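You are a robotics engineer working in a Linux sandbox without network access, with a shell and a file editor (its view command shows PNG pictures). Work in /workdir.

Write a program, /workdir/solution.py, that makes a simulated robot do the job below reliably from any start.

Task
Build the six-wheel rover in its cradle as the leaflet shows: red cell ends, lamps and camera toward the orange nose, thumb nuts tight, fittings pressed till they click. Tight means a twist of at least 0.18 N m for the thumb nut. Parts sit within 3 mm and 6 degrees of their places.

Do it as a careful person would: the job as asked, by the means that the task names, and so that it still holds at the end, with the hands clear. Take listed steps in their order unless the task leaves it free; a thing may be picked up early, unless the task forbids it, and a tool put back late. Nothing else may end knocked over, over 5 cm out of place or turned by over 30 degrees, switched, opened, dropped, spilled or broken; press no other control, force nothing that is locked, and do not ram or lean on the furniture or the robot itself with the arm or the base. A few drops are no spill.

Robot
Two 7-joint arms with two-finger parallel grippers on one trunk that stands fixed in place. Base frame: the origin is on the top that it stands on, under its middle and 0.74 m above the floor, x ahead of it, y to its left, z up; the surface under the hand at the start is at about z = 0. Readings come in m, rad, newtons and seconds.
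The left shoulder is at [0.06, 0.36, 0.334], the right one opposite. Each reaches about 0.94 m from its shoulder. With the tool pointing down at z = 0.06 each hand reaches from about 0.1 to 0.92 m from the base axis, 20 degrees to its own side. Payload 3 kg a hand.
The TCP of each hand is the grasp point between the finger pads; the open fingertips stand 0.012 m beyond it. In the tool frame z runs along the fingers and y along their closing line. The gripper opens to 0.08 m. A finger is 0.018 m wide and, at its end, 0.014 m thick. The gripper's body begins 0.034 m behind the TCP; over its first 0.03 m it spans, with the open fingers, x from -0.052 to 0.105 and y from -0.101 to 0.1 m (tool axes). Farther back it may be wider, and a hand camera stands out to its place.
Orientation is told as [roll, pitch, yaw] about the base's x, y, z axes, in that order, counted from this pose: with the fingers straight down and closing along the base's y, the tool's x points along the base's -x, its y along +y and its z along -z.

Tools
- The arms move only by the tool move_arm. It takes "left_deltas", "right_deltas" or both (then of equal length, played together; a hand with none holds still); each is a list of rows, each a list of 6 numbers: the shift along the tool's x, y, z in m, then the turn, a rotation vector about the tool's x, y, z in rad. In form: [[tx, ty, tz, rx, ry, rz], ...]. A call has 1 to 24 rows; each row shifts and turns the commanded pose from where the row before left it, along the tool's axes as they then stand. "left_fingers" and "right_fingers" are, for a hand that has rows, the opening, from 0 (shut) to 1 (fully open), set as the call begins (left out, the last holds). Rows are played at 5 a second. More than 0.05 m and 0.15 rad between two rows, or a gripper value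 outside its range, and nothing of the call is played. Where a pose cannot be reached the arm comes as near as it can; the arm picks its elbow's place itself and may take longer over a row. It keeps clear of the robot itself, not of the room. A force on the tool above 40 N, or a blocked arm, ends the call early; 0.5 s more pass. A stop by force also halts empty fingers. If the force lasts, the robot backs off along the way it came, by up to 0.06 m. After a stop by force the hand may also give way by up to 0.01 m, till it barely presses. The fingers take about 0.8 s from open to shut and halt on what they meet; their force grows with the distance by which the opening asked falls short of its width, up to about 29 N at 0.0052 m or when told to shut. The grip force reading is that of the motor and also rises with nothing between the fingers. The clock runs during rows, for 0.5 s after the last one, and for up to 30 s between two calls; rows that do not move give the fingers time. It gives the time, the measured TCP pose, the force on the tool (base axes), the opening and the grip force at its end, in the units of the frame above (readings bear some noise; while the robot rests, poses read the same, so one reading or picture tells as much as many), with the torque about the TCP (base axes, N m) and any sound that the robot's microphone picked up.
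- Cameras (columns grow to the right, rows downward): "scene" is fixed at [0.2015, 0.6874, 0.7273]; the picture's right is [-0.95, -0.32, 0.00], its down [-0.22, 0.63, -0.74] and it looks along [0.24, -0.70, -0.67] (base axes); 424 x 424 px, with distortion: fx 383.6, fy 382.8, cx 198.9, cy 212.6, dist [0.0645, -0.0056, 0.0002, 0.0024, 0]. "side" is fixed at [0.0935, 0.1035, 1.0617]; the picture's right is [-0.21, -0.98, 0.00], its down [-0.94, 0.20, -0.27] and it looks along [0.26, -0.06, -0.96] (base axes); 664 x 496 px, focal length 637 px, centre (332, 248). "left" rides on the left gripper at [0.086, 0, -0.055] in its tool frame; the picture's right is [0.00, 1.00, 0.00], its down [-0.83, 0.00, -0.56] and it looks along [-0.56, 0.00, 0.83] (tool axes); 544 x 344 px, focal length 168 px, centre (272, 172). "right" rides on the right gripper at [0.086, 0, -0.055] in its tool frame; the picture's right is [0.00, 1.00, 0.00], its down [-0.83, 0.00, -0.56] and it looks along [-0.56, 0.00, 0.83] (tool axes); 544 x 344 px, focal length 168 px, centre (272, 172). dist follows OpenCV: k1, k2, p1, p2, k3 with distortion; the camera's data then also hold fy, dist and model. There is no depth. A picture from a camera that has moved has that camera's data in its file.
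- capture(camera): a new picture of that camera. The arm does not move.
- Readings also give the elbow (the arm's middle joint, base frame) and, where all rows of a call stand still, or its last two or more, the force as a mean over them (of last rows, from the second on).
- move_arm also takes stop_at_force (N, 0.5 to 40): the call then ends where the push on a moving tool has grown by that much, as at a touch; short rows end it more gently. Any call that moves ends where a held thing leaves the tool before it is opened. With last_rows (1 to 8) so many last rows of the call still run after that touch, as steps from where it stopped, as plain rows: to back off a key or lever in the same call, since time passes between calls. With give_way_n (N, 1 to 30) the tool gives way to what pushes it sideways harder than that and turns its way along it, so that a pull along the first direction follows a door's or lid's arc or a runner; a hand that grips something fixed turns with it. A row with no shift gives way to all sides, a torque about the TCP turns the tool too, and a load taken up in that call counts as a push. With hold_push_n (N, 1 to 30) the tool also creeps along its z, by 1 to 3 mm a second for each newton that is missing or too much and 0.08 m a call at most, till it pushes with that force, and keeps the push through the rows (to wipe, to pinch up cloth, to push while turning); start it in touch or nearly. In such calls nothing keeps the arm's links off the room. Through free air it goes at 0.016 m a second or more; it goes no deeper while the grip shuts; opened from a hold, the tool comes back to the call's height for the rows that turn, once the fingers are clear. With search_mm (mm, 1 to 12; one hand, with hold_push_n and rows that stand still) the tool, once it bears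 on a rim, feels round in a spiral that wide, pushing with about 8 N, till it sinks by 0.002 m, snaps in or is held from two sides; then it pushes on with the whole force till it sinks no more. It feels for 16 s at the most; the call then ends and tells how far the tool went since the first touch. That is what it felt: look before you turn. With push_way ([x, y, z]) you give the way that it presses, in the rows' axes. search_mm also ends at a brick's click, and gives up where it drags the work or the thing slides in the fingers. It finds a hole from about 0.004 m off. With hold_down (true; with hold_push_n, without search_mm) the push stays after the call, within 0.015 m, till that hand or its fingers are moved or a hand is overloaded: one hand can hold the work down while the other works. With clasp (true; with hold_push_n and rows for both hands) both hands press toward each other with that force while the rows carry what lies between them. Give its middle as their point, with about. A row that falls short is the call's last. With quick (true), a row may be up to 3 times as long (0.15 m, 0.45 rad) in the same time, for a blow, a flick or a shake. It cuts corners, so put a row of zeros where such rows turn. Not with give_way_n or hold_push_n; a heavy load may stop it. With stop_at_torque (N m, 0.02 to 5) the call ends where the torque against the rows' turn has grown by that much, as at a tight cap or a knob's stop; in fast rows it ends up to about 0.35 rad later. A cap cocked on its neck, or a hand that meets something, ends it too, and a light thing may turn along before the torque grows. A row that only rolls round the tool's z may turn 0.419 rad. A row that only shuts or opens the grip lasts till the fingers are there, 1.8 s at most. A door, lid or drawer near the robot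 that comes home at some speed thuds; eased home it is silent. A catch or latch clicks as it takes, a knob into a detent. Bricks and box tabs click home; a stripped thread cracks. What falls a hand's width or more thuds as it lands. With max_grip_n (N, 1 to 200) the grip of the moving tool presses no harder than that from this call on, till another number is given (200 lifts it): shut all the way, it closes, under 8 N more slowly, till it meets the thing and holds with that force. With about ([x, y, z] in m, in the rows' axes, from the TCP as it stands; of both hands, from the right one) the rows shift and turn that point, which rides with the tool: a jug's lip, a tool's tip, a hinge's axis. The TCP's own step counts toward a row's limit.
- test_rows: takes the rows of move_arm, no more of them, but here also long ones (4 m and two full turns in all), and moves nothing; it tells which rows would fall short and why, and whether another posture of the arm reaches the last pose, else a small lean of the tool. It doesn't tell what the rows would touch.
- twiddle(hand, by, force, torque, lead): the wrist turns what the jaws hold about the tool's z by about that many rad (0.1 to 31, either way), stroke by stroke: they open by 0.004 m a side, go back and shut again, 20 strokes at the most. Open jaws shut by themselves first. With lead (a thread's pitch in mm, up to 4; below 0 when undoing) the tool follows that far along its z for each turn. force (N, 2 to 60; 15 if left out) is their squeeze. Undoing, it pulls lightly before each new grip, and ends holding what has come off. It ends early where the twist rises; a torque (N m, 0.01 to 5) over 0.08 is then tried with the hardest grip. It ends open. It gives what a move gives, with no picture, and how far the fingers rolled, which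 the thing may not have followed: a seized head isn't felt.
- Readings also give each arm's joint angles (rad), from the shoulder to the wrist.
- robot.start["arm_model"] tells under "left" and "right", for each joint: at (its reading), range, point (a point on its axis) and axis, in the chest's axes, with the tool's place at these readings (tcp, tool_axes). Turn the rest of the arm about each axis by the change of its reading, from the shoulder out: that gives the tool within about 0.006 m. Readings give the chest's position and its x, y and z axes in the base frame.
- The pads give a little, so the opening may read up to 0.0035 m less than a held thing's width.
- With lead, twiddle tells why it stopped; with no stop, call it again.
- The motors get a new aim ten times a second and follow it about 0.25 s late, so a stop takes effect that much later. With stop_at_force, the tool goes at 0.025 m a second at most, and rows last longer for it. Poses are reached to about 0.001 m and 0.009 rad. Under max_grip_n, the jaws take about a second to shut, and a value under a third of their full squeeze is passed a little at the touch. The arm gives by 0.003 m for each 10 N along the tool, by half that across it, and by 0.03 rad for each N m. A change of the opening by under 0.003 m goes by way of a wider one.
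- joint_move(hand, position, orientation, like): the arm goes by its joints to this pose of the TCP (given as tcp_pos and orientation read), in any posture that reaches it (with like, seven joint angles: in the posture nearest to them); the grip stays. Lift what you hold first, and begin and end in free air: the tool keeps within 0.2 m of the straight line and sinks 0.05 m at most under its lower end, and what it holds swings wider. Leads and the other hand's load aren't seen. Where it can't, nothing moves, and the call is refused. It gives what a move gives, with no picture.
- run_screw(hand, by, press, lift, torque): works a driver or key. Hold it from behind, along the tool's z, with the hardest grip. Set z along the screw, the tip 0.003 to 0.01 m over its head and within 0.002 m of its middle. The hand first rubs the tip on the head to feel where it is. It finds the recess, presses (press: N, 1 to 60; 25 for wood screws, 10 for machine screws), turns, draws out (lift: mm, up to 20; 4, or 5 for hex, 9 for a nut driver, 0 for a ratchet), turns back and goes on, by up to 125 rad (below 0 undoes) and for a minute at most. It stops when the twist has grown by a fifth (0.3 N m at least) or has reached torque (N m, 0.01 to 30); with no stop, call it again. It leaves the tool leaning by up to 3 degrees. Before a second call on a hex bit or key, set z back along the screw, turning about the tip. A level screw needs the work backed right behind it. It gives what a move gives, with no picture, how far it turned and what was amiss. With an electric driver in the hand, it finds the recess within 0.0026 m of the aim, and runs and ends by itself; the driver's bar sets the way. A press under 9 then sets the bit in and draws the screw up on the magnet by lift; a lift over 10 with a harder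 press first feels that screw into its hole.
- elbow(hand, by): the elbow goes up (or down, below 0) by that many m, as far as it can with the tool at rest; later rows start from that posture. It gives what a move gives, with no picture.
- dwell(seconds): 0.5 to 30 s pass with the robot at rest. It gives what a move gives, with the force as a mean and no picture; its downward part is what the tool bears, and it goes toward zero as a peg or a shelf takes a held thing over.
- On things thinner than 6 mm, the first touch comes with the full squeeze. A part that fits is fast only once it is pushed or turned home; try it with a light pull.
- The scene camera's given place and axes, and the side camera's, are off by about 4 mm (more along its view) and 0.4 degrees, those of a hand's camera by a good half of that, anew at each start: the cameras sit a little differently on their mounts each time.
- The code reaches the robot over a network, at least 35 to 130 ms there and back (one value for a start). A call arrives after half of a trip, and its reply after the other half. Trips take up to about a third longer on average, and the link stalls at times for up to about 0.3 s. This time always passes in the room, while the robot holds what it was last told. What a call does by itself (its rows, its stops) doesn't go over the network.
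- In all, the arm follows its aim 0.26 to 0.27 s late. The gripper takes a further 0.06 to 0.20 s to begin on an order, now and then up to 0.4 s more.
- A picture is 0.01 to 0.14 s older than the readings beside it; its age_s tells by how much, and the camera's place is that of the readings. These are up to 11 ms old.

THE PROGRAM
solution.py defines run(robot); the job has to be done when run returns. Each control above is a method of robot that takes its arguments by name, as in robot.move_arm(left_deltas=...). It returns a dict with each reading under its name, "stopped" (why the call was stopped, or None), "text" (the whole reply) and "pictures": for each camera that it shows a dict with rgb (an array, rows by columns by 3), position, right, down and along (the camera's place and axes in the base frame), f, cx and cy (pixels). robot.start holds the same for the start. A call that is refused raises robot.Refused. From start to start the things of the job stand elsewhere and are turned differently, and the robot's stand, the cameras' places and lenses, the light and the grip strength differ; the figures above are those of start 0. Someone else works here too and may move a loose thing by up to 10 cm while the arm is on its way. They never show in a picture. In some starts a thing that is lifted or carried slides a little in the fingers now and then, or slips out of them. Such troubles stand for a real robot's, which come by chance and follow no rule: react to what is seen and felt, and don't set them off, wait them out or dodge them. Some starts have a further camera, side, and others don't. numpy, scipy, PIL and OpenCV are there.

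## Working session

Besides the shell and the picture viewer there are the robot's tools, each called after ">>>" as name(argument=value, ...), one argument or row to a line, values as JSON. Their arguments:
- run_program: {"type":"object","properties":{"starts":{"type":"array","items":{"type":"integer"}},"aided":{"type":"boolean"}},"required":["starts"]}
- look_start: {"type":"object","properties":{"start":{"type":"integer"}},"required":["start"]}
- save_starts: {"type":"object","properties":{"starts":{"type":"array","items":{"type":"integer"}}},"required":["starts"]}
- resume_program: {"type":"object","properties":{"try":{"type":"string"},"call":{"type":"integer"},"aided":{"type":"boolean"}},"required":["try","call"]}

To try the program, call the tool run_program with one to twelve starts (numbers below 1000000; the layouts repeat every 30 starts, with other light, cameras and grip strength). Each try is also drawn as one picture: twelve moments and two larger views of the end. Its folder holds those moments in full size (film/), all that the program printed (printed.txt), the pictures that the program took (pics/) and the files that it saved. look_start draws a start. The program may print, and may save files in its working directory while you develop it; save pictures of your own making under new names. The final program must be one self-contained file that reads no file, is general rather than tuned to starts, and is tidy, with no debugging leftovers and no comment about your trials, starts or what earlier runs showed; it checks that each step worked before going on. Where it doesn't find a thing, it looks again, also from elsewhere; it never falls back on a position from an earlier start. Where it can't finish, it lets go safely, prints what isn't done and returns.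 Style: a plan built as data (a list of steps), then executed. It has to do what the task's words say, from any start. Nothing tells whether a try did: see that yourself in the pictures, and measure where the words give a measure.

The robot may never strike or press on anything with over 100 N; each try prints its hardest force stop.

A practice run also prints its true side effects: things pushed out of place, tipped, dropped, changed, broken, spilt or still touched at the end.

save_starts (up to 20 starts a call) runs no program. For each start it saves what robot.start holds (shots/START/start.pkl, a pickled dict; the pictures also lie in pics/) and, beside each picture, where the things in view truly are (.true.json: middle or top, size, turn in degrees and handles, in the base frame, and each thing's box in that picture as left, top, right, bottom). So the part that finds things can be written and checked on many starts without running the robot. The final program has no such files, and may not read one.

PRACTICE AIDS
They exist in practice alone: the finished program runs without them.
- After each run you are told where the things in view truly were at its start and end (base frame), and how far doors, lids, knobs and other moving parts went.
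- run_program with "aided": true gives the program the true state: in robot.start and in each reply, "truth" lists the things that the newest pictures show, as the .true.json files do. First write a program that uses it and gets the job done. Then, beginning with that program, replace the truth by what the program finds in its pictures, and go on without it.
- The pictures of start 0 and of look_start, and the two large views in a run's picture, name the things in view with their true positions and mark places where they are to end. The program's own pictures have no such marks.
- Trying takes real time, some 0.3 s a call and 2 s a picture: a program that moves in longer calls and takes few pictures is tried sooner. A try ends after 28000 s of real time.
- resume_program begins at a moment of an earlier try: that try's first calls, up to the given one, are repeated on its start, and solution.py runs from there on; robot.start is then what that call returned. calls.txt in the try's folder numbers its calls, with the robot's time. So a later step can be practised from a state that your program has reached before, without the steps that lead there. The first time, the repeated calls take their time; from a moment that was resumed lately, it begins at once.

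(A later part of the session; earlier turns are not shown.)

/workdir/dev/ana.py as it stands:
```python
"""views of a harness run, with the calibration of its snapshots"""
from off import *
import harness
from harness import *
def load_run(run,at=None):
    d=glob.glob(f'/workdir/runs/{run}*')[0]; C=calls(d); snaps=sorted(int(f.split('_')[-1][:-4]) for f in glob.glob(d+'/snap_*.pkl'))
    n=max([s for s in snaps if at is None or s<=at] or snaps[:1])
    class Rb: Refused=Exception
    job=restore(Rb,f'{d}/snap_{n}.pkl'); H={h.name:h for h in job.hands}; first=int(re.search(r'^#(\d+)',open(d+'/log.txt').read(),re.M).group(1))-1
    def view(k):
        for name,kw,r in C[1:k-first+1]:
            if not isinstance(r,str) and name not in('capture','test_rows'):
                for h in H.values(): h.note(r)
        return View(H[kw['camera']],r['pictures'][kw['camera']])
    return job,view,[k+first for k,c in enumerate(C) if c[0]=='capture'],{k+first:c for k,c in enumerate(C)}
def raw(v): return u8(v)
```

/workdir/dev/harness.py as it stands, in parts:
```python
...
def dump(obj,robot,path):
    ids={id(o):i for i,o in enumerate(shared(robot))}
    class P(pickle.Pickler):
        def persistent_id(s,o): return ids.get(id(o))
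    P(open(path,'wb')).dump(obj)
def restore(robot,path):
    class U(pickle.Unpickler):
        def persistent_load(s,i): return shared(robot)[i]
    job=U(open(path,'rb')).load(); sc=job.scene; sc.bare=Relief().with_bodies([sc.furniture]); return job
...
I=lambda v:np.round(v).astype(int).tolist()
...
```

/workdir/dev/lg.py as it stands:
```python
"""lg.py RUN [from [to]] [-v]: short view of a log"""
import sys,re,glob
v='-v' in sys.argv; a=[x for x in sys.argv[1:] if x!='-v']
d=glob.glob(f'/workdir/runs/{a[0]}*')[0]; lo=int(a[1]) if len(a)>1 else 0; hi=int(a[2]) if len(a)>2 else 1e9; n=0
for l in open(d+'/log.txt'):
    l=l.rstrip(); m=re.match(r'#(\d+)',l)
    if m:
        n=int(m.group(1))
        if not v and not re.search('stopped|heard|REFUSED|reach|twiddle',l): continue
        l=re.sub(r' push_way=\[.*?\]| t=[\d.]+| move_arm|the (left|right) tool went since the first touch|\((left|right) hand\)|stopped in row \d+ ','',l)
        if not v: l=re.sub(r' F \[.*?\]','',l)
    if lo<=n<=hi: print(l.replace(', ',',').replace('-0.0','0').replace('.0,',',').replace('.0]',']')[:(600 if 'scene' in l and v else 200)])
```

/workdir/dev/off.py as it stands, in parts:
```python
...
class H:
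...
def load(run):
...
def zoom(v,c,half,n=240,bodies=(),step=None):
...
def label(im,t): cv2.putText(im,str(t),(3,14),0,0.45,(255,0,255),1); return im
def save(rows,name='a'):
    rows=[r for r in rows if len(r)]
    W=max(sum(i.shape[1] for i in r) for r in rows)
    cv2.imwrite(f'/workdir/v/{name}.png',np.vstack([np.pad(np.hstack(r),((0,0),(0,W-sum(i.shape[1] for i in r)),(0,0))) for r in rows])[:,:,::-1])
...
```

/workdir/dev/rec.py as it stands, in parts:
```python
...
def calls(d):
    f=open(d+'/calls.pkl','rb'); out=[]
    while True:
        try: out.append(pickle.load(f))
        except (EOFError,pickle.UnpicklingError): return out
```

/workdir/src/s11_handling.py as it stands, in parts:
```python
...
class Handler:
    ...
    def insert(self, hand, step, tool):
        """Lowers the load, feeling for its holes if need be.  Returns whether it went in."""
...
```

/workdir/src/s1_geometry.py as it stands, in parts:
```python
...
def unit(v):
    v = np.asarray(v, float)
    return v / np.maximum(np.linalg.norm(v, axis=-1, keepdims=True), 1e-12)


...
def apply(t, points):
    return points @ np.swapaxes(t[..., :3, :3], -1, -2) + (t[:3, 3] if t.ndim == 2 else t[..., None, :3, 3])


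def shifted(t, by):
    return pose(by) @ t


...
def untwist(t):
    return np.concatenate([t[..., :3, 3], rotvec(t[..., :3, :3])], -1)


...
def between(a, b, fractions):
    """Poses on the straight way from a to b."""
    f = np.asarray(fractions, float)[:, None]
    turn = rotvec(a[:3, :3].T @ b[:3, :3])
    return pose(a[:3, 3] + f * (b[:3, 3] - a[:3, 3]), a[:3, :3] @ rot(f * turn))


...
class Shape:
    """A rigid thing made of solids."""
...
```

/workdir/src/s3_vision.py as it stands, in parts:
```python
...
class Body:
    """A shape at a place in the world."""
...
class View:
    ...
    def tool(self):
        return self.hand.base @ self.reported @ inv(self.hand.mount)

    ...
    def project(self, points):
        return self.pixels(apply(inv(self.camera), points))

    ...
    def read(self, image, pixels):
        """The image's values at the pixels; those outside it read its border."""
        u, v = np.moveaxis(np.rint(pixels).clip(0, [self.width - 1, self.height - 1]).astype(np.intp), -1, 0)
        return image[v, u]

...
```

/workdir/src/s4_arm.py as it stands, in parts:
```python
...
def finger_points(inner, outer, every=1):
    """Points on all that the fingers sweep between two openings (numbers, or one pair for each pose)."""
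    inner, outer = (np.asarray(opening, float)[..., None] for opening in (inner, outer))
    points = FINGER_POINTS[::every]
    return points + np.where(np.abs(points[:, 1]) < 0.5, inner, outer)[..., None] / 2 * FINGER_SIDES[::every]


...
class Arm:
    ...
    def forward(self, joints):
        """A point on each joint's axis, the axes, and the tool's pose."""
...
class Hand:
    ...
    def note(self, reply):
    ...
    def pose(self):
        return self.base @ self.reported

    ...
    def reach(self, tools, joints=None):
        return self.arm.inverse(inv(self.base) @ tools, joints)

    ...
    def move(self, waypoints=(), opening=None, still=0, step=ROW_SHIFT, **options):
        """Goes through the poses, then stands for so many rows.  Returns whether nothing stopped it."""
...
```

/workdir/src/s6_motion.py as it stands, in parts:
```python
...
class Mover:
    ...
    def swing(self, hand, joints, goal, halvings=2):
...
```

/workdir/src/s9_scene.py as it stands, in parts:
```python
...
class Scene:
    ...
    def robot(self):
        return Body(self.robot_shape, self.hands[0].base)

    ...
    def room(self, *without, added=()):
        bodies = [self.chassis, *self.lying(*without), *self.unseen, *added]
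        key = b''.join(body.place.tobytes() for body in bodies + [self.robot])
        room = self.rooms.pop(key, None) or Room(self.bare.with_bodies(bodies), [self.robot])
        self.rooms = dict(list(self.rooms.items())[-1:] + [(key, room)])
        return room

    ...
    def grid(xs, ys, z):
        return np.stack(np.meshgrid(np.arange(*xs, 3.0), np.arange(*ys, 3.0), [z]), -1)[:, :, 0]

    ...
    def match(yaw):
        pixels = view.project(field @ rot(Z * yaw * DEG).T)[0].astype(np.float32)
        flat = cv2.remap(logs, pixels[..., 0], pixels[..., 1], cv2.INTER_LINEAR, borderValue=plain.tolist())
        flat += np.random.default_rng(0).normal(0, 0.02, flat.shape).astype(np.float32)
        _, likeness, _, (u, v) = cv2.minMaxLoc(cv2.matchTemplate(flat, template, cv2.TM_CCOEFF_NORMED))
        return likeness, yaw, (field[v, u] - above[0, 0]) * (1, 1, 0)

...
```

```bash
cd /workdir; python dev/lg.py 024_start14 318 372 -v | cut -c1-180 | grep -v " pic " | head -70
```

```text
#318 left=1 f=0.645 -> [328.4,100.4,57.8] F [-1.3,0.3,0.8] op 51.3
#319 left=2 stop_at_force=8.0 -> [338,100.1,100.9] F [0.4,0.1,0] op 51.3
  fit is_seated sup 0.79 [0,-0.6,1.1,-1.3,0.2,-0.6]
!! Done: step 4,yellow wheel at x = 0 mm.
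== #320 step 5,bumper at x = -128 mm cpu 55
#321 joint_move  -> [413.4,320.9,228.9] F [-0.4,0.7,-0.5] op 51.3
#322 joint_move  -> [601.3,432.5,98.8] F [0.8,0,-0.2] op 51.3
#324 joint_move  -> [589.3,419.1,101.6] F [0.1,0.1,0.3] op 51.3
  guess bumper [-311,239,9] up [0.01 0.01 1.  ] m 0.90 s 0.97 lead 999
> take bumper left c=0.30 tilt 9 w=55.6 g=[1,0,16] at [-311,239,1] up [0.01 0.01 1.  ]
#326 left=1 f=0.795 -> [589.2,419.1,101.5] F [-0.2,-0.5,1] op 63.4
#327 left=3 -> [588.9,416,62.1] F [0.1,0.3,0.3] op 63.4
  fit take sup 0.91 [0.4,0.2,0,0,-0.1,-0.4]
#329 left=2 stop_at_force=5.0 -> [590.3,411.3,23.2] F [0.1,-0.5,1.1] op 63.1 : force
#330 left=2 stop_at_force=8.0 -> [587.2,414.1,61.2] F [0.4,0.5,-0.5] op 63.6
!! In step 5,bumper at x = -128 mm: the fingers met something on their way to the bumper.
== #330 step 5,bumper at x = -128 mm cpu 56
#331 left=1 -> [587,414.6,90.7] F [-0.6,-0.1,-0.2] op 63.6
#332 joint_move  -> [569.4,413.1,112.5] F [0.1,0.2,0] op 63.6
#333 joint_move  -> [564,410.7,99.7] F [0.9,-0.1,0.6] op 63.6
#335 joint_move  -> [573.1,404.3,141.1] F [-1.1,0.2,-0.6] op 63.6
#336 joint_move  -> [582.3,414.4,102.2] F [0,-0.9,0.3] op 63.6
  guess bumper [-311,238,9] up [01 02  1.  ] m 0.86 s 0.99 lead 999
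> take bumper left c=0.45 tilt 20 w=55.6 g=[3,0,17] at [-311,238,1] up [0.01 0.02 1.  ]
#338 left=1 f=0.795 -> [582.4,414,102.4] F [-0.1,-0.3,-0.1] op 63.6
#339 joint_move  -> [594.1,411.5,111.3] F [0.8,-0.9,0.1] op 63.6
#340 joint_move  -> [588.6,421.1,92.3] F [-0.3,-0.5,-1.3] op 63.6
#341 left=2 -> [588,420.7,62.5] F [0.4,0.3,0] op 63.6
  fit take sup 1.00 [-0.1,0.2,0,0,-0.1,0.5]
#343 left=2 stop_at_force=5.0 -> [589.8,416.5,23.4] F [0,-1.3,0.5] op 63.2 : force
#344 left=2 stop_at_force=8.0 -> [588,422.3,61.9] F [0,0.2,0.3] op 63.3
!! In step 5,bumper at x = -128 mm: the fingers met something on their way to the bumper.
== #344 step 5,bumper at x = -128 mm cpu 58
#345 left=1 -> [587.3,420.2,92.9] F [0.1,1.2,0] op 63.3
#346 joint_move  -> [601.1,432.8,99.1] F [0.6,0,0.1] op 63.3
#348 joint_move  -> [601.9,414.3,140.6] F [-1.4,-0.6,0.5] op 63.3
#349 joint_move  -> [581.4,414.8,102.6] F [-0.9,0.2,0.3] op 63.3
  guess bumper [-311,239,8] up [0. 0. 1.] m 0.85 s 0.96 lead 999
> take bumper left c=1.03 tilt 20 w=55.6 g=[3,0,17] at [-311,239,0] up [0. 0. 1.]
#351 left=1 f=0.795 -> [581.4,414.8,102.8] F [-0.6,-0.2,-1.6] op 63.3
#352 joint_move  -> [588.2,400.3,92] F [-0.9,0.3,-0.3] op 63.3
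#353 left=2 -> [589,401.2,62.2] F [0.1,0.2,0] op 63.3
  fit take sup 0.95 [0.5,0.2,0,0,0,0]
#355 left=2 stop_at_force=5.0 -> [588.3,403,24.9] F [0,0.1,0.8] op 63.5 : force
#356 left=2 stop_at_force=8.0 -> [587.4,400.3,62] F [-0.7,0.3,-0.1] op 63.4
!! In step 5,bumper at x = -128 mm: the fingers met something on their way to the bumper.
== #356 step 5,bumper at x = -128 mm cpu 59
#357 left=1 -> [586.7,400.4,92.4] F [0.7,0.7,-0.3] op 63.4
#358 joint_move  -> [610.4,397.8,99.7] F [0.2,-0.6,0] op 63.4
#360 joint_move  -> [535.9,437.7,112] F [0.3,-0.2,0.2] op 63.4
#361 joint_move  -> [521.7,442.8,129.6] F [0,0,-0.7] op 63.4
#362 joint_move  -> [518.4,444.7,135.6] F [-0.4,0.3,-0.6] op 63.4
#363 joint_move  -> [608.4,445,116.7] F [-0.8,0.8,-0.3] op 63.4
#364 left=2 -> [607.4,445,93.7] F [0.4,0.5,0.3] op 63.4
  guess bumper [-311,239,9] up [02 01  1.  ] m 0.98 s 0.94 lead 999
> take bumper left c=2.63 tilt 29 w=55.6 g=[-4,0,21] at [-311,238,1] up [02 01  1.  ]
#366 left=1 f=0.795 -> [606.9,444.7,93.5] F [0.2,-0.1,0.2] op 63.4
#367 left=1 -> [607.7,444.9,116.8] F [-0.5,-0.5,-0.1] op 63.4
#368 joint_move  -> [588.8,425.8,94.8] F [-0.9,-1.4,-0.1] op 63.4
#369 left=2 -> [589.8,425.9,63.9] F [0.2,0.6,-0.1] op 63.4
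  fit take sup 0.91 [0.4,0.5,0,0,0,-0.2]
#371 left=2 stop_at_force=5.0 -> [588.4,416.9,24.6] F [0.1,-0.2,-0.1] op 63.3 : force
#372 left=2 stop_at_force=8.0 -> [589.1,425.8,64] F [-0.2,-0.4,-0.3] op 63.5
!! In step 5,bumper at x = -128 mm: the fingers met something on their way to the bumper.
== #372 step 5,bumper at x = -128 mm cpu 60
```

```bash
cd /workdir/dev; sed -n 1,86p off.py | grep -n "^def " ; grep -n "def over" -A22 off.py; grep -n "def zoom" -A8 off.py; grep -n "def grid" -A10 off.py
```

```text
5:def rd_pose(r,h): return pose(1000*np.array(r[h+'_tcp_pos']),Rotation.from_euler('xyz',r[h+'_orientation']).as_matrix()@TOOL_DOWN)
6:def pic_pose(p): return pose(1000*np.array(p['position']),rot(rotvec(np.stack([p['right'],p['down'],p['along']],1))))
11:def station(n):
14:def load(run):
27:def u8(v): return (255*(v.rgb/255.)**0.8).astype(np.uint8)
28:def over(v,bodies,sc=2,step=2.):
38:def zoom(v,c,half,n=240,bodies=(),step=None):
49:def label(im,t): cv2.putText(im,str(t),(3,14),0,0.45,(255,0,255),1); return im
50:def save(rows,name='a'):
54:def grid(ims,cols,name='a'): save([ims[i:i+cols] for i in range(0,len(ims),cols)],name)
55:def calib(hands,V,tags=('high','cal'),show=True):
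61:def replay(run,cal=None):
74:def replay2(d):
28:def over(v,bodies,sc=2,step=2.):
29-    im=cv2.resize(u8(v),None,fx=sc,fy=sc,interpolation=cv2.INTER_CUBIC)
30-    near,_=v.draw(bodies); near=cv2.erode(near,np.ones((3,3)))
31-    for b in bodies:
32-        eye=apply(inv(b.place),v.camera[:3,3]); 
33-        if not any(s.sharp for s in b.shape.solids): continue
34-        P=apply(b.place,b.shape.outline(eye,step)[0]); uv,z=v.project(P)
35-        k=(z>10)&(v.read(near,uv)*(z-1.5)<1); uv=np.rint((uv[k]+0.5)*sc-0.5).astype(int); uv=uv[(uv>=0).all(1)&(uv<im.shape[1::-1]).all(1)]
36-        im[uv[:,1],uv[:,0]]=(255,255,0)
37-    return im
38-def zoom(v,c,half,n=240,bodies=(),step=None):
39-    C=v.camera; d=unit(c-C[:3,3]); D=np.linalg.norm(c-C[:3,3]); up=Z if abs(d[2])<0.97 else Y
40-    r=unit(np.cross(d,up)); dn=np.cross(d,r); g=(np.arange(n)-(n-1)/2)/(n/2)*half
41-    uv=v.project(c+g[None,:,None]*r+g[:,None,None]*dn)[0].astype(np.float32)
42-    im=cv2.remap(u8(v),uv[...,0],uv[...,1],cv2.INTER_CUBIC)
43-    for b in bodies:
44-        eye=apply(inv(b.place),C[:3,3]); P=np.concatenate([s.outline(eye,step or half/20)[0] for s in b.shape.solids])
45-        P=P[b.shape.cast(eye,unit(P-eye))[0]>np.linalg.norm(P-eye,axis=1)-0.8]; q=apply(b.place,P)-C[:3,3]
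46-        uv=np.rint(np.c_[q@r,q@dn]/(q@d)[:,None]*D/half*n/2+(n-1)/2).astype(int); uv=uv[(uv>=0).all(1)&(uv<n).all(1)]
47-        im[uv[:,1],uv[:,0]]=(255,255,0)
48-    return im
49-def label(im,t): cv2.putText(im,str(t),(3,14),0,0.45,(255,0,255),1); return im
50-def save(rows,name='a'):
38:def zoom(v,c,half,n=240,bodies=(),step=None):
39-    C=v.camera; d=unit(c-C[:3,3]); D=np.linalg.norm(c-C[:3,3]); up=Z if abs(d[2])<0.97 else Y
40-    r=unit(np.cross(d,up)); dn=np.cross(d,r); g=(np.arange(n)-(n-1)/2)/(n/2)*half
41-    uv=v.project(c+g[None,:,None]*r+g[:,None,None]*dn)[0].astype(np.float32)
42-    im=cv2.remap(u8(v),uv[...,0],uv[...,1],cv2.INTER_CUBIC)
43-    for b in bodies:
44-        eye=apply(inv(b.place),C[:3,3]); P=np.concatenate([s.outline(eye,step or half/20)[0] for s in b.shape.solids])
45-        P=P[b.shape.cast(eye,unit(P-eye))[0]>np.linalg.norm(P-eye,axis=1)-0.8]; q=apply(b.place,P)-C[:3,3]
46-        uv=np.rint(np.c_[q@r,q@dn]/(q@d)[:,None]*D/half*n/2+(n-1)/2).astype(int); uv=uv[(uv>=0).all(1)&(uv<n).all(1)]
54:def grid(ims,cols,name='a'): save([ims[i:i+cols] for i in range(0,len(ims),cols)],name)
55-def calib(hands,V,tags=('high','cal'),show=True):
56-    sh=Shape(chassis_solids()+cradle_solids())
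57-    for h in hands.values():
58-        vs=[v for v in V if v.hand is h and v.tag in tags]; t=time.time(); b=h.base
59-        s=calibrate(h,vs,sh); x=untwist(h.mount_error); y=untwist(b@inv(h.base))
60-        if show: print(h.name,'sup %.2f'%s,'mount',x[:3],x[3:]/DEG,'station',y[:3],y[3:]/DEG,'%.1fs'%(time.time()-t))
61-def replay(run,cal=None):
62-    from rec import calls
63-    from s4_arm import Hand
64-    d=glob.glob(f'/workdir/runs/{run}*')[0]; n=int(d.split('start')[-1]); C=calls(d)
```

```bash
cd /workdir/dev; cat > t31.py <<'E'
from ana import *
job,view,pics,C=load_run('024_start14',330)
sc=job.scene
mat=Body(Shape([box('grey', 379.5, (-124.6, 189), (0, MAT_TOP))]),pose())
b=[p for p in sc.parts if p.kind is BUMPER][0]
ims=[]
for k in (325,328,342):
    v=view(k); ims.append(label(zoom(v,b.middle+(0,-20,0),70,330,[mat,b],step=3),k))
    print(k,I(v.tool[:3,3]),v.tool[:3,:3].round(2).tolist())
grid(ims,3)
h=job.hands[0]; h.note(C[329][2]); P=apply(h.pose,finger_points(h.opening,h.opening)); low=P[P[:,2]<16]; print(low.min(0),low.max(0)); print(h.pose.round(2))
E
python t31.py
```

```text
325 [-319, 240, 102] [[-0.94, -0.0, 0.34], [-0.0, 1.0, -0.0], [-0.34, -0.01, -0.94]]
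328 [-316, 239, 62] [[-0.99, 0.0, 0.17], [0.0, 1.0, -0.01], [-0.17, -0.01, -0.99]]
342 [-320, 238, 63] [[0.94, -0.01, 0.34], [-0.0, -1.0, -0.01], [0.34, 0.01, -0.94]]
[-319.43  194.28    9.56] [-300.01  286.54   15.97]
[[  -0.99    0.01    0.17 -311.29]
 [   0.01    1.     -0.01  240.48]
 [  -0.17   -0.01   -0.99   23.2 ]
 [   0.      0.      0.      1.  ]]
```

View /workdir/v/a.png

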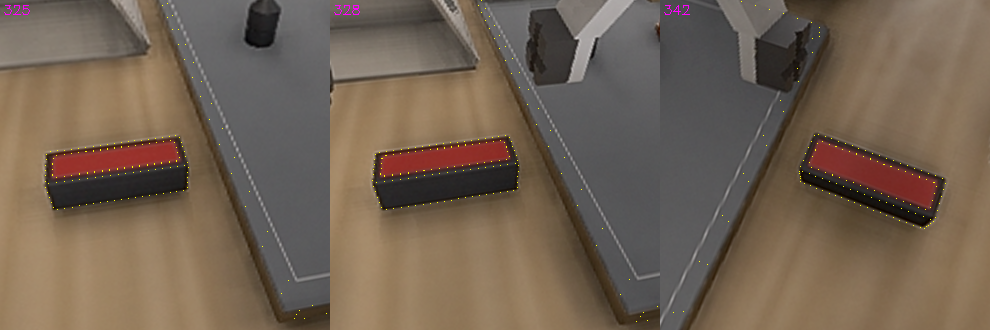

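```bash
cd /workdir/dev; cat > t32.py <<'E'
from ana import *
# rectified strips across the mat's edges, at mat-top height
for run,at in (('024_start14',47),('024_start11',47)):
    job,view,pics,C=load_run(run,at)
    V=[view(k) for k in pics if k<60]
    for name,axis,e,others in (('back',1,189,(-330,-250,250,330)),('front',1,-124.6,(-330,-200,0,200,330)),('nose',0,379.5,(-80,50,150)),('tail',0,-379.5,(-80,50,150))):
        res=[]
        for o in others:
            s=np.arange(-15,15.1,0.25); P=np.zeros((len(s),9,3)); P[...,axis]=(e+np.sign(e)*s)[:,None]; P[...,1-axis]=o+np.linspace(-15,15,9); P[...,2]=10
            c=P[60,4]; best=[v for v in V if v.read(v.free,v.project(c[None])[0])[0] and (c-v.eye)[axis]*np.sign(e)>-0.05*np.linalg.norm(c-v.eye) and np.linalg.norm(c-v.eye)<330]
            for v in sorted(best,key=lambda v:np.linalg.norm(c-v.eye))[:2]:
                uv=v.project(P)[0].astype(np.float32); im=cv2.remap(v.rgb,uv[...,0],uv[...,1],cv2.INTER_LINEAR).astype(float)
                w=np.median(np.log(im[...,0]+5)-np.log(im[...,2]+5),1); mid=(w[:20].mean()+w[-15:].mean())/2
                if w[-15:].mean()-w[:20].mean()>0.2: res.append(round(abs(e)+s[np.argmax(w>mid)],1))
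        print(run,name,[float(r) for r in res])
E
python t32.py; grep -o "mat[^;]*;" ../runs/024_start14/printed.txt | head -3; python - <<'E'
import json,glob
for f in sorted(glob.glob('/workdir/shots/*/pics/*side.true.json'))[:3]:
    d=json.load(open(f)); d=d if isinstance(d,list) else d.get('things',d)
    print([ (t.get('name'),t.get('size')) for t in d if 'mat' in t.get('name','') or 'board' in t.get('name','') or 'cradle' in t.get('name','')])
E
```

```text
024_start14 back [194.2, 195.8, 194.5, 194.0, 193.5, 194.2]
024_start14 front [124.6, 122.6, 123.4, 109.6, 125.4, 125.1, 124.8, 130.6, 125.8, 126.1]
024_start14 nose [379.2, 383.0, 380.0, 380.8, 380.0, 380.8]
024_start14 tail [379.8, 372.0, 380.2, 380.0, 380.8, 380.2]
024_start11 back [192.2, 193.0, 192.0, 193.8, 195.2, 194.5]
024_start11 front [132.6, 124.1, 125.4, 125.1, 124.4, 133.4, 124.4, 136.4]
024_start11 nose [370.8, 380.0, 380.0, 379.5, 380.0, 380.0]
024_start11 tail [379.2, 381.0, 381.0, 381.5, 379.8, 381.5]
[]
[]
[]
```

```bash
cd /workdir/dev; cat rec.py; cat > t33.py <<'E'
from ana import *
rows=[]
for run in ('024_start11','024_start14','023_start11'):
    job,view,pics,C=load_run(run,0); H={h.name:h for h in job.hands}
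    d=glob.glob(f'/workdir/runs/{run}*')[0]
    T=[float(l.split()[1]) for l in open(d+'/calls.txt') if re.match(r'\s*\d+ ',l)]
    last=C[0][2]; n=0
    for k in sorted(C)[1:]:
        name,kw,r=C[k]
        if isinstance(r,str): continue
        n+=1
        if name=='capture': continue
        if name=='joint_move' and n>1:
            h=H[kw['hand']]; a,b=np.array(last[h.name+'_joint angles']),np.array(r[h.name+'_joint angles'])
            p=h.arm.forward(np.linspace(a,b,21))[2][:,:3,3]; u=unit(p[-1]-p[0]); s=((p-p[0])@u).clip(0,np.linalg.norm(p[-1]-p[0]))
            dev=np.linalg.norm(p-p[0]-s[:,None]*u,axis=1).max(); sink=min(p[0,2],p[-1,2])-p[:,2].min()
            rows.append((np.abs(a-b).max(),np.abs(a-b)[:4].max(),np.linalg.norm(np.diff(p,axis=0),axis=1).sum(),dev,sink,r['time_s']-T[n-2],np.abs(b-kw['like']).max(),k))
        last=r
R=np.array(rows); np.save('/tmp/jm.npy',R); print(len(R)); print(h.arm.low,h.arm.high)
for lo in np.arange(0,5,0.5):
    m=(R[:,0]>=lo)&(R[:,0]<lo+.5)
    if m.any(): print(lo,m.sum(),np.percentile(R[m,5],[0,25,50,75,100]).round(1))
print(R[R[:,3]>190].round(1)[:25])
E
python t33.py
```

```text
"""development recorder: logs every call with its reply"""
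import pickle,time,os,sys,numpy as np
STD=('left_','right_','chest','time_s','left joints','right joints')
def extra(r): return ' | '.join(l for l in r['text'].split('\n') if not l.startswith(STD+('stops so far',))).replace('the force on the tool changed by as much as was asked; the commanded pose now lies on the row\'s line, as far along as the tool got','force')
class Rec:
    def __init__(s,robot,verbose=True):
        s.robot=robot; s.start=robot.start; s.Refused=robot.Refused; s.f=open('calls.pkl','wb'); s.n=0; s.npic=0; s.log=open('log.txt','w',buffering=1); s.t0=time.time(); s.t=0
        pickle.dump(('start',{},robot.start),s.f)
    def say(s,*a): print(*a,file=s.log)
    def __getattr__(s,name):
        fn=getattr(s.robot,name)
        def call(**kw):
            s.n+=1
            try: r=fn(**kw)
            except s.Refused as e:
                pickle.dump((name,kw,str(e)),s.f); s.say(f'#{s.n} {name} REFUSED',e); raise
            pickle.dump((name,kw,r),s.f); s.f.flush(); s.last=r
            if name=='capture': s.say(f'#{s.n} pic {s.npic}',kw['camera']); s.npic+=1; return r
            if name=='test_rows': s.say(f'#{s.n} test',r['text'][:200].replace('\n',' | ')); return r
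            s.t=r['time_s']; h=kw.get('hand') or ('left' if 'left_deltas' in kw else 'right' if 'right_deltas' in kw else getattr(s,'h','left')); s.h=h
            o=' '.join(f'{k}={len(v) if k.endswith("deltas") else np.round(v,3).tolist()}' for k,v in kw.items() if k not in('hand','like','position','orientation'))
            s.say(f'#{s.n} t={r["time_s"]} {name} {o.replace("_deltas","").replace(h+"_fingers","f")} ->',np.round(np.array(r[h+'_tcp_pos'])*1000,1).tolist(),'F',r[h+'_ft_force'],'op %.1f'%(1000*r[h+'_opening']),extra(r))
            return r
        return call
def calls(d):
    f=open(d+'/calls.pkl','rb'); out=[]
    while True:
        try: out.append(pickle.load(f))
        except (EOFError,pickle.UnpicklingError): return out
833
[-2.86 -1.73 -2.86  0.1  -2.86 -0.58 -3.65] [2.86 1.73 2.86 3.04 2.86 3.12 2.08]
0.0 245 [ 0.9  1.4  1.5  1.7 10. ]
0.5 259 [ 1.4  1.8  2.   2.4 32.4]
1.0 130 [ 2.1  2.4  2.7  3.1 19.1]
1.5 89 [ 2.8  3.1  3.3  4.  33.3]
2.0 69 [ 3.5  3.9  4.3  5.  28. ]
2.5 24 [ 4.3  4.6  4.8  5.1 17.1]
3.0 12 [ 4.9  5.   5.2  5.3 21.6]
3.5 4 [5.6 5.7 6.5 7.7 9.2]
4.0 1 [6.5 6.5 6.5 6.5 6.5]
[[   1.8    1.8 1316.1  376.8    0.     4.3    0.   218. ]
 [   2.3    2.3 1097.4  297.     0.     4.6    0.1  234. ]
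 [   2.1    2.1  923.1  222.     0.    10.     0.   291. ]
 [   2.2    2.1  933.8  249.3    0.     4.4    0.1  292. ]
 [   2.1    2.1  921.5  221.3    0.     7.8    0.   379. ]
 [   2.2    2.1  933.2  248.9    0.     4.8    0.2  380. ]
 [   1.9    1.9 1293.5  377.5    0.     5.2    0.   404. ]
 [   2.4    2.4  965.2  242.6    0.     8.3    0.   464. ]
 [   1.8    1.8  779.6  190.7    0.     3.8    0.   465. ]
 [   1.7    1.7 1300.7  365.3    0.     4.     0.1  491. ]
 [   2.2    2.2  780.8  203.     0.     4.4    0.   526. ]
 [   2.4    2.4  966.6  243.3    0.     8.4    0.   546. ]
 [   1.9    1.9  780.7  191.     0.     3.9    0.   547. ]
 [   2.2    2.2  781.2  203.2    0.     4.3    0.   603. ]
 [   2.4    2.4  966.2  243.     0.     8.6    0.   623. ]
 [   1.7    1.7  779.3  190.7    0.     3.9    0.1  624. ]
 [   2.2    2.2  781.5  203.4    0.     4.3    0.   680. ]
 [   2.4    2.4  966.2  242.9    0.     7.8    0.   700. ]
 [   1.8    1.8  780.4  190.7    0.     3.8    0.   701. ]
 [   2.1    2.1  924.5  222.4    0.    14.8    0.   775. ]
 [   2.2    2.2  934.7  249.6    0.     4.4    0.1  776. ]
 [   3.     2.   827.2  210.7    0.     4.8    0.   800. ]
 [   2.4    2.4 1086.2  301.4    0.     4.9    0.   801. ]
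 [   2.3    2.3 1197.9  328.3    0.     5.2    0.   869. ]
 [   2.2    2.2  782.1  203.6    0.     4.4    0.   903. ]]
```

```bash
cd /workdir; cat > solution.py <<'E'
import sys; sys.path.insert(0,'/workdir/dev')
from harness import *
def run(robot):
    job=restore(robot,'/workdir/runs/024_start11/snap_135.pkl'); L,R=job.hands
    for h in job.hands: h.note(robot.start)
    rng=np.random.default_rng(0); out=[]
    L.move([L.base@pose((420,-150,200),TOOL_DOWN)])
    for k in range(260):
        yaw=rng.uniform(-200,90); goal=L.base@pose((rng.uniform(190,340),rng.uniform(-400,-200),rng.uniform(30,130)),rot(Z*yaw*DEG)@rot(Y*rng.uniform(-40,40)*DEG)@rot(X*rng.uniform(-15,15)*DEG)@TOOL_DOWN)
        mid=L.base@pose((420,-200,150),(inv(L.base)@goal)[:3,:3])
        P=np.r_[[L.pose],between(L.pose,mid,[.5,1]),between(mid,goal,np.arange(1,21)/20)]
        rows=(untwist(inv(P[:-1])@P[1:])/[1000,1000,1000,1,1,1]).tolist()
        r=robot.test_rows(left_deltas=rows); out.append((inv(L.base)@P[1:],r))
        if k<3: print(r)
    pickle.dump((out,L.joints,R.joints),open('tests.pkl','wb'))
E
```

```text
(no output)
```

>>> resume_program(
  try="024_start11",
  call=141,
)

```text
start 11: the program ran to its end; ended at 264 s after 261 calls; force stops 0; side effects: none; picture: runs/025_start11/film.png
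truly, at the start (base frame, m): rover deck middle [0.482, 0.014, 0.036], turned -85.0 degrees; sample canister middle [0.364, -0.159, 0.027], turned -131.0 degrees; green cell middle [0.509, 0.178, 0.019], turned 23.0 degrees; green cell middle [0.588, 0.371, 0.009], turned 144.0 degrees; yellow wheel unit middle [0.313, 0.253, 0.039], turned -90.0 degrees; yellow wheel unit middle [0.258, 0.376, 0.039], turned -103.0 degrees; yellow wheel unit middle [0.233, 0.276, 0.039], turned 49.0 degrees; blue wheel unit middle [0.259, -0.296, 0.039], turned 148.0 degrees; blue wheel unit middle [0.259, -0.142, 0.039], turned -150.0 degrees; blue wheel unit middle [0.425, -0.3, 0.039], turned 107.0 degrees; headlamp bar middle [0.252, -0.004, 0.019], turned -115.0 degrees; rear bumper middle [0.418, 0.214, 0.018], turned -3.0 degrees; thumb nut middle [0.464, 0.372, 0.017], turned -13.0 degrees; thumb nut middle [0.351, 0.399, 0.017], turned -7.0 degrees; camera mast middle [0.5, -0.13, 0.055], turned -90.0 degrees; rover camera middle [0.445, -0.204, 0.021], turned -157.0 degrees
truly, at the end (base frame, m): rover deck middle [0.482, 0.014, 0.036], turned -85.0 degrees; sample canister middle [0.364, -0.159, 0.027], turned -131.0 degrees; green cell middle [0.35, 0.09, 0.049], turned -91.0 degrees; green cell middle [0.35, 0.01, 0.049], turned -90.0 degrees; yellow wheel unit middle [0.314, 0.253, 0.039], turned -90.0 degrees; yellow wheel unit middle [0.257, 0.371, 0.039], turned -103.0 degrees; yellow wheel unit middle [0.23, 0.272, 0.039], turned 49.0 degrees; blue wheel unit middle [0.263, -0.298, 0.039], turned 148.0 degrees; blue wheel unit middle [0.397, -0.02, 0.048], turned -90.0 degrees; blue wheel unit middle [0.398, 0.12, 0.049], turned -90.0 degrees; headlamp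 bar middle [0.252, -0.004, 0.019], turned -115.0 degrees; rear bumper middle [0.418, 0.214, 0.018], turned -3.0 degrees; thumb nut middle [0.464, 0.372, 0.017], turned -13.0 degrees; thumb nut middle [0.351, 0.399, 0.017], turned -7.0 degrees; camera mast middle [0.5, -0.13, 0.055], turned -90.0 degrees; rover camera middle [0.445, -0.204, 0.021], turned -157.0 degrees
{'stopped': None, 'text': 'left hand would fall short: row 1, 2, 3, 4, 5, 6, 7, 8, 9, 10, 11, 12, 13, 14, 15, 16, 17, 18, 19, 20, 21, 22 (row 1: joint 2, 7 at its end (1 is at the shoulder); short by 0.044 m and 0.611 rad; no clear posture reaches the last pose from here)', 'left hand would fall short': 'row 1, 2, 3, 4, 5, 6, 7, 8, 9, 10, 11, 12, 13, 14, 15, 16, 17, 18, 19, 20, 21, 22 (row 1: joint 2, 7 at its end (1 is at the shoulder); short by 0.044 m and 0.611 rad; no clear posture reaches the last pose from here)', 'pictures': {}}
{'stopped': None, 'text': 'left hand would fall short: row 1, 2, 3, 4, 5, 6, 7, 8, 9, 10, 11, 12, 13, 14, 15, 16, 17, 18, 19, 20, 21, 22 (row 1: joint 2, 7 at its end (1 is at the shoulder); short by 0.044 m and 0.611 rad; another posture of the arm reaches the last pose)', 'left hand would fall short': 'row 1, 2, 3, 4, 5, 6, 7, 8, 9, 10, 11, 12, 13, 14, 15, 16, 17, 18, 19, 20, 21, 22 (row 1: joint 2, 7 at its end (1 is at the shoulder); short by 0.044 m and 0.611 rad; another posture of the arm reaches the last pose)', 'pictures': {}}
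{'stopped': None, 'text': 'left hand would fall short: row 1, 2, 17, 18, 19, 20, 21, 22 (row 1: joint 2, 7 at its end (1 is at the shoulder); short by 0.042 m and 0.14 rad; another posture of the arm reaches the last pose)', 'left hand would fall short': 'row 1, 2, 17, 18, 19, 20, 21, 22 (row 1: joint 2, 7 at its end (1 is at the shoulder); short by 0.042 m and 0.14 rad; another posture of the arm reaches the last pose)', 'pictures': {}}
```

```bash
cd /workdir; cat > solution.py <<'E'
import sys; sys.path.insert(0,'/workdir/dev')
from harness import *
def run(robot):
    job=restore(robot,'/workdir/runs/024_start11/snap_135.pkl'); L,R=job.hands
    for h in job.hands: h.note(robot.start)
    rng=np.random.default_rng(0); out=[]
    L.move([shifted(L.pose,150*Z)])
    for yaw0 in range(0,360,45):
        mid=L.base@pose((400,-200,230),rot(Z*yaw0*DEG)@TOOL_DOWN); q,ok=L.reach(mid[None])
        if not ok[0] or L.arm.room(q)[0]<0.3: continue
        L.swing(q[0])
        for k in range(45):
            goal=L.base@pose((rng.uniform(150,300),rng.uniform(-420,-220),rng.uniform(30,130)),rot(Z*(yaw0+rng.uniform(-20,20))*DEG)@rot(Y*rng.uniform(-35,35)*DEG)@rot(X*rng.uniform(-15,15)*DEG)@TOOL_DOWN)
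            P=np.r_[[L.pose],between(L.pose,goal,np.arange(1,25)/24)]
            rows=(untwist(inv(P[:-1])@P[1:])/[1000,1000,1000,1,1,1]).tolist()
            r=robot.test_rows(left_deltas=rows); out.append((inv(L.base)@P[1:],r['text'],L.joints))
    pickle.dump((out,R.joints),open('tests.pkl','wb'))
E
```

```text
(no output)
```

>>> resume_program(
  try="024_start11",
  call=141,
)

```text
start 11: the program ran to its end; ended at 284 s after 277 calls; force stops 0; side effects: none; picture: runs/026_start11/film.png
truly, at the start (base frame, m): rover deck middle [0.482, 0.014, 0.036], turned -85.0 degrees; sample canister middle [0.364, -0.159, 0.027], turned -131.0 degrees; green cell middle [0.509, 0.178, 0.019], turned 23.0 degrees; green cell middle [0.588, 0.371, 0.009], turned 144.0 degrees; yellow wheel unit middle [0.313, 0.253, 0.039], turned -90.0 degrees; yellow wheel unit middle [0.258, 0.376, 0.039], turned -103.0 degrees; yellow wheel unit middle [0.233, 0.276, 0.039], turned 49.0 degrees; blue wheel unit middle [0.259, -0.296, 0.039], turned 148.0 degrees; blue wheel unit middle [0.259, -0.142, 0.039], turned -150.0 degrees; blue wheel unit middle [0.425, -0.3, 0.039], turned 107.0 degrees; headlamp bar middle [0.252, -0.004, 0.019], turned -115.0 degrees; rear bumper middle [0.418, 0.214, 0.018], turned -3.0 degrees; thumb nut middle [0.464, 0.372, 0.017], turned -13.0 degrees; thumb nut middle [0.351, 0.399, 0.017], turned -7.0 degrees; camera mast middle [0.5, -0.13, 0.055], turned -90.0 degrees; rover camera middle [0.445, -0.204, 0.021], turned -157.0 degrees
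truly, at the end (base frame, m): rover deck middle [0.482, 0.014, 0.036], turned -85.0 degrees; sample canister middle [0.364, -0.159, 0.027], turned -131.0 degrees; green cell middle [0.35, 0.09, 0.049], turned -91.0 degrees; green cell middle [0.35, 0.01, 0.049], turned -90.0 degrees; yellow wheel unit middle [0.314, 0.253, 0.039], turned -90.0 degrees; yellow wheel unit middle [0.257, 0.371, 0.039], turned -103.0 degrees; yellow wheel unit middle [0.23, 0.272, 0.039], turned 49.0 degrees; blue wheel unit middle [0.263, -0.298, 0.039], turned 148.0 degrees; blue wheel unit middle [0.397, -0.02, 0.048], turned -90.0 degrees; blue wheel unit middle [0.398, 0.12, 0.049], turned -90.0 degrees; headlamp bar middle [0.252, -0.004, 0.019], turned -115.0 degrees; rear bumper middle [0.418, 0.214, 0.018], turned -3.0 degrees; thumb nut middle [0.464, 0.372, 0.017], turned -13.0 degrees; thumb nut middle [0.351, 0.399, 0.017], turned -7.0 degrees; camera mast middle [0.5, -0.13, 0.055], turned -90.0 degrees; rover camera middle [0.445, -0.204, 0.021], turned -157.0 degrees
```

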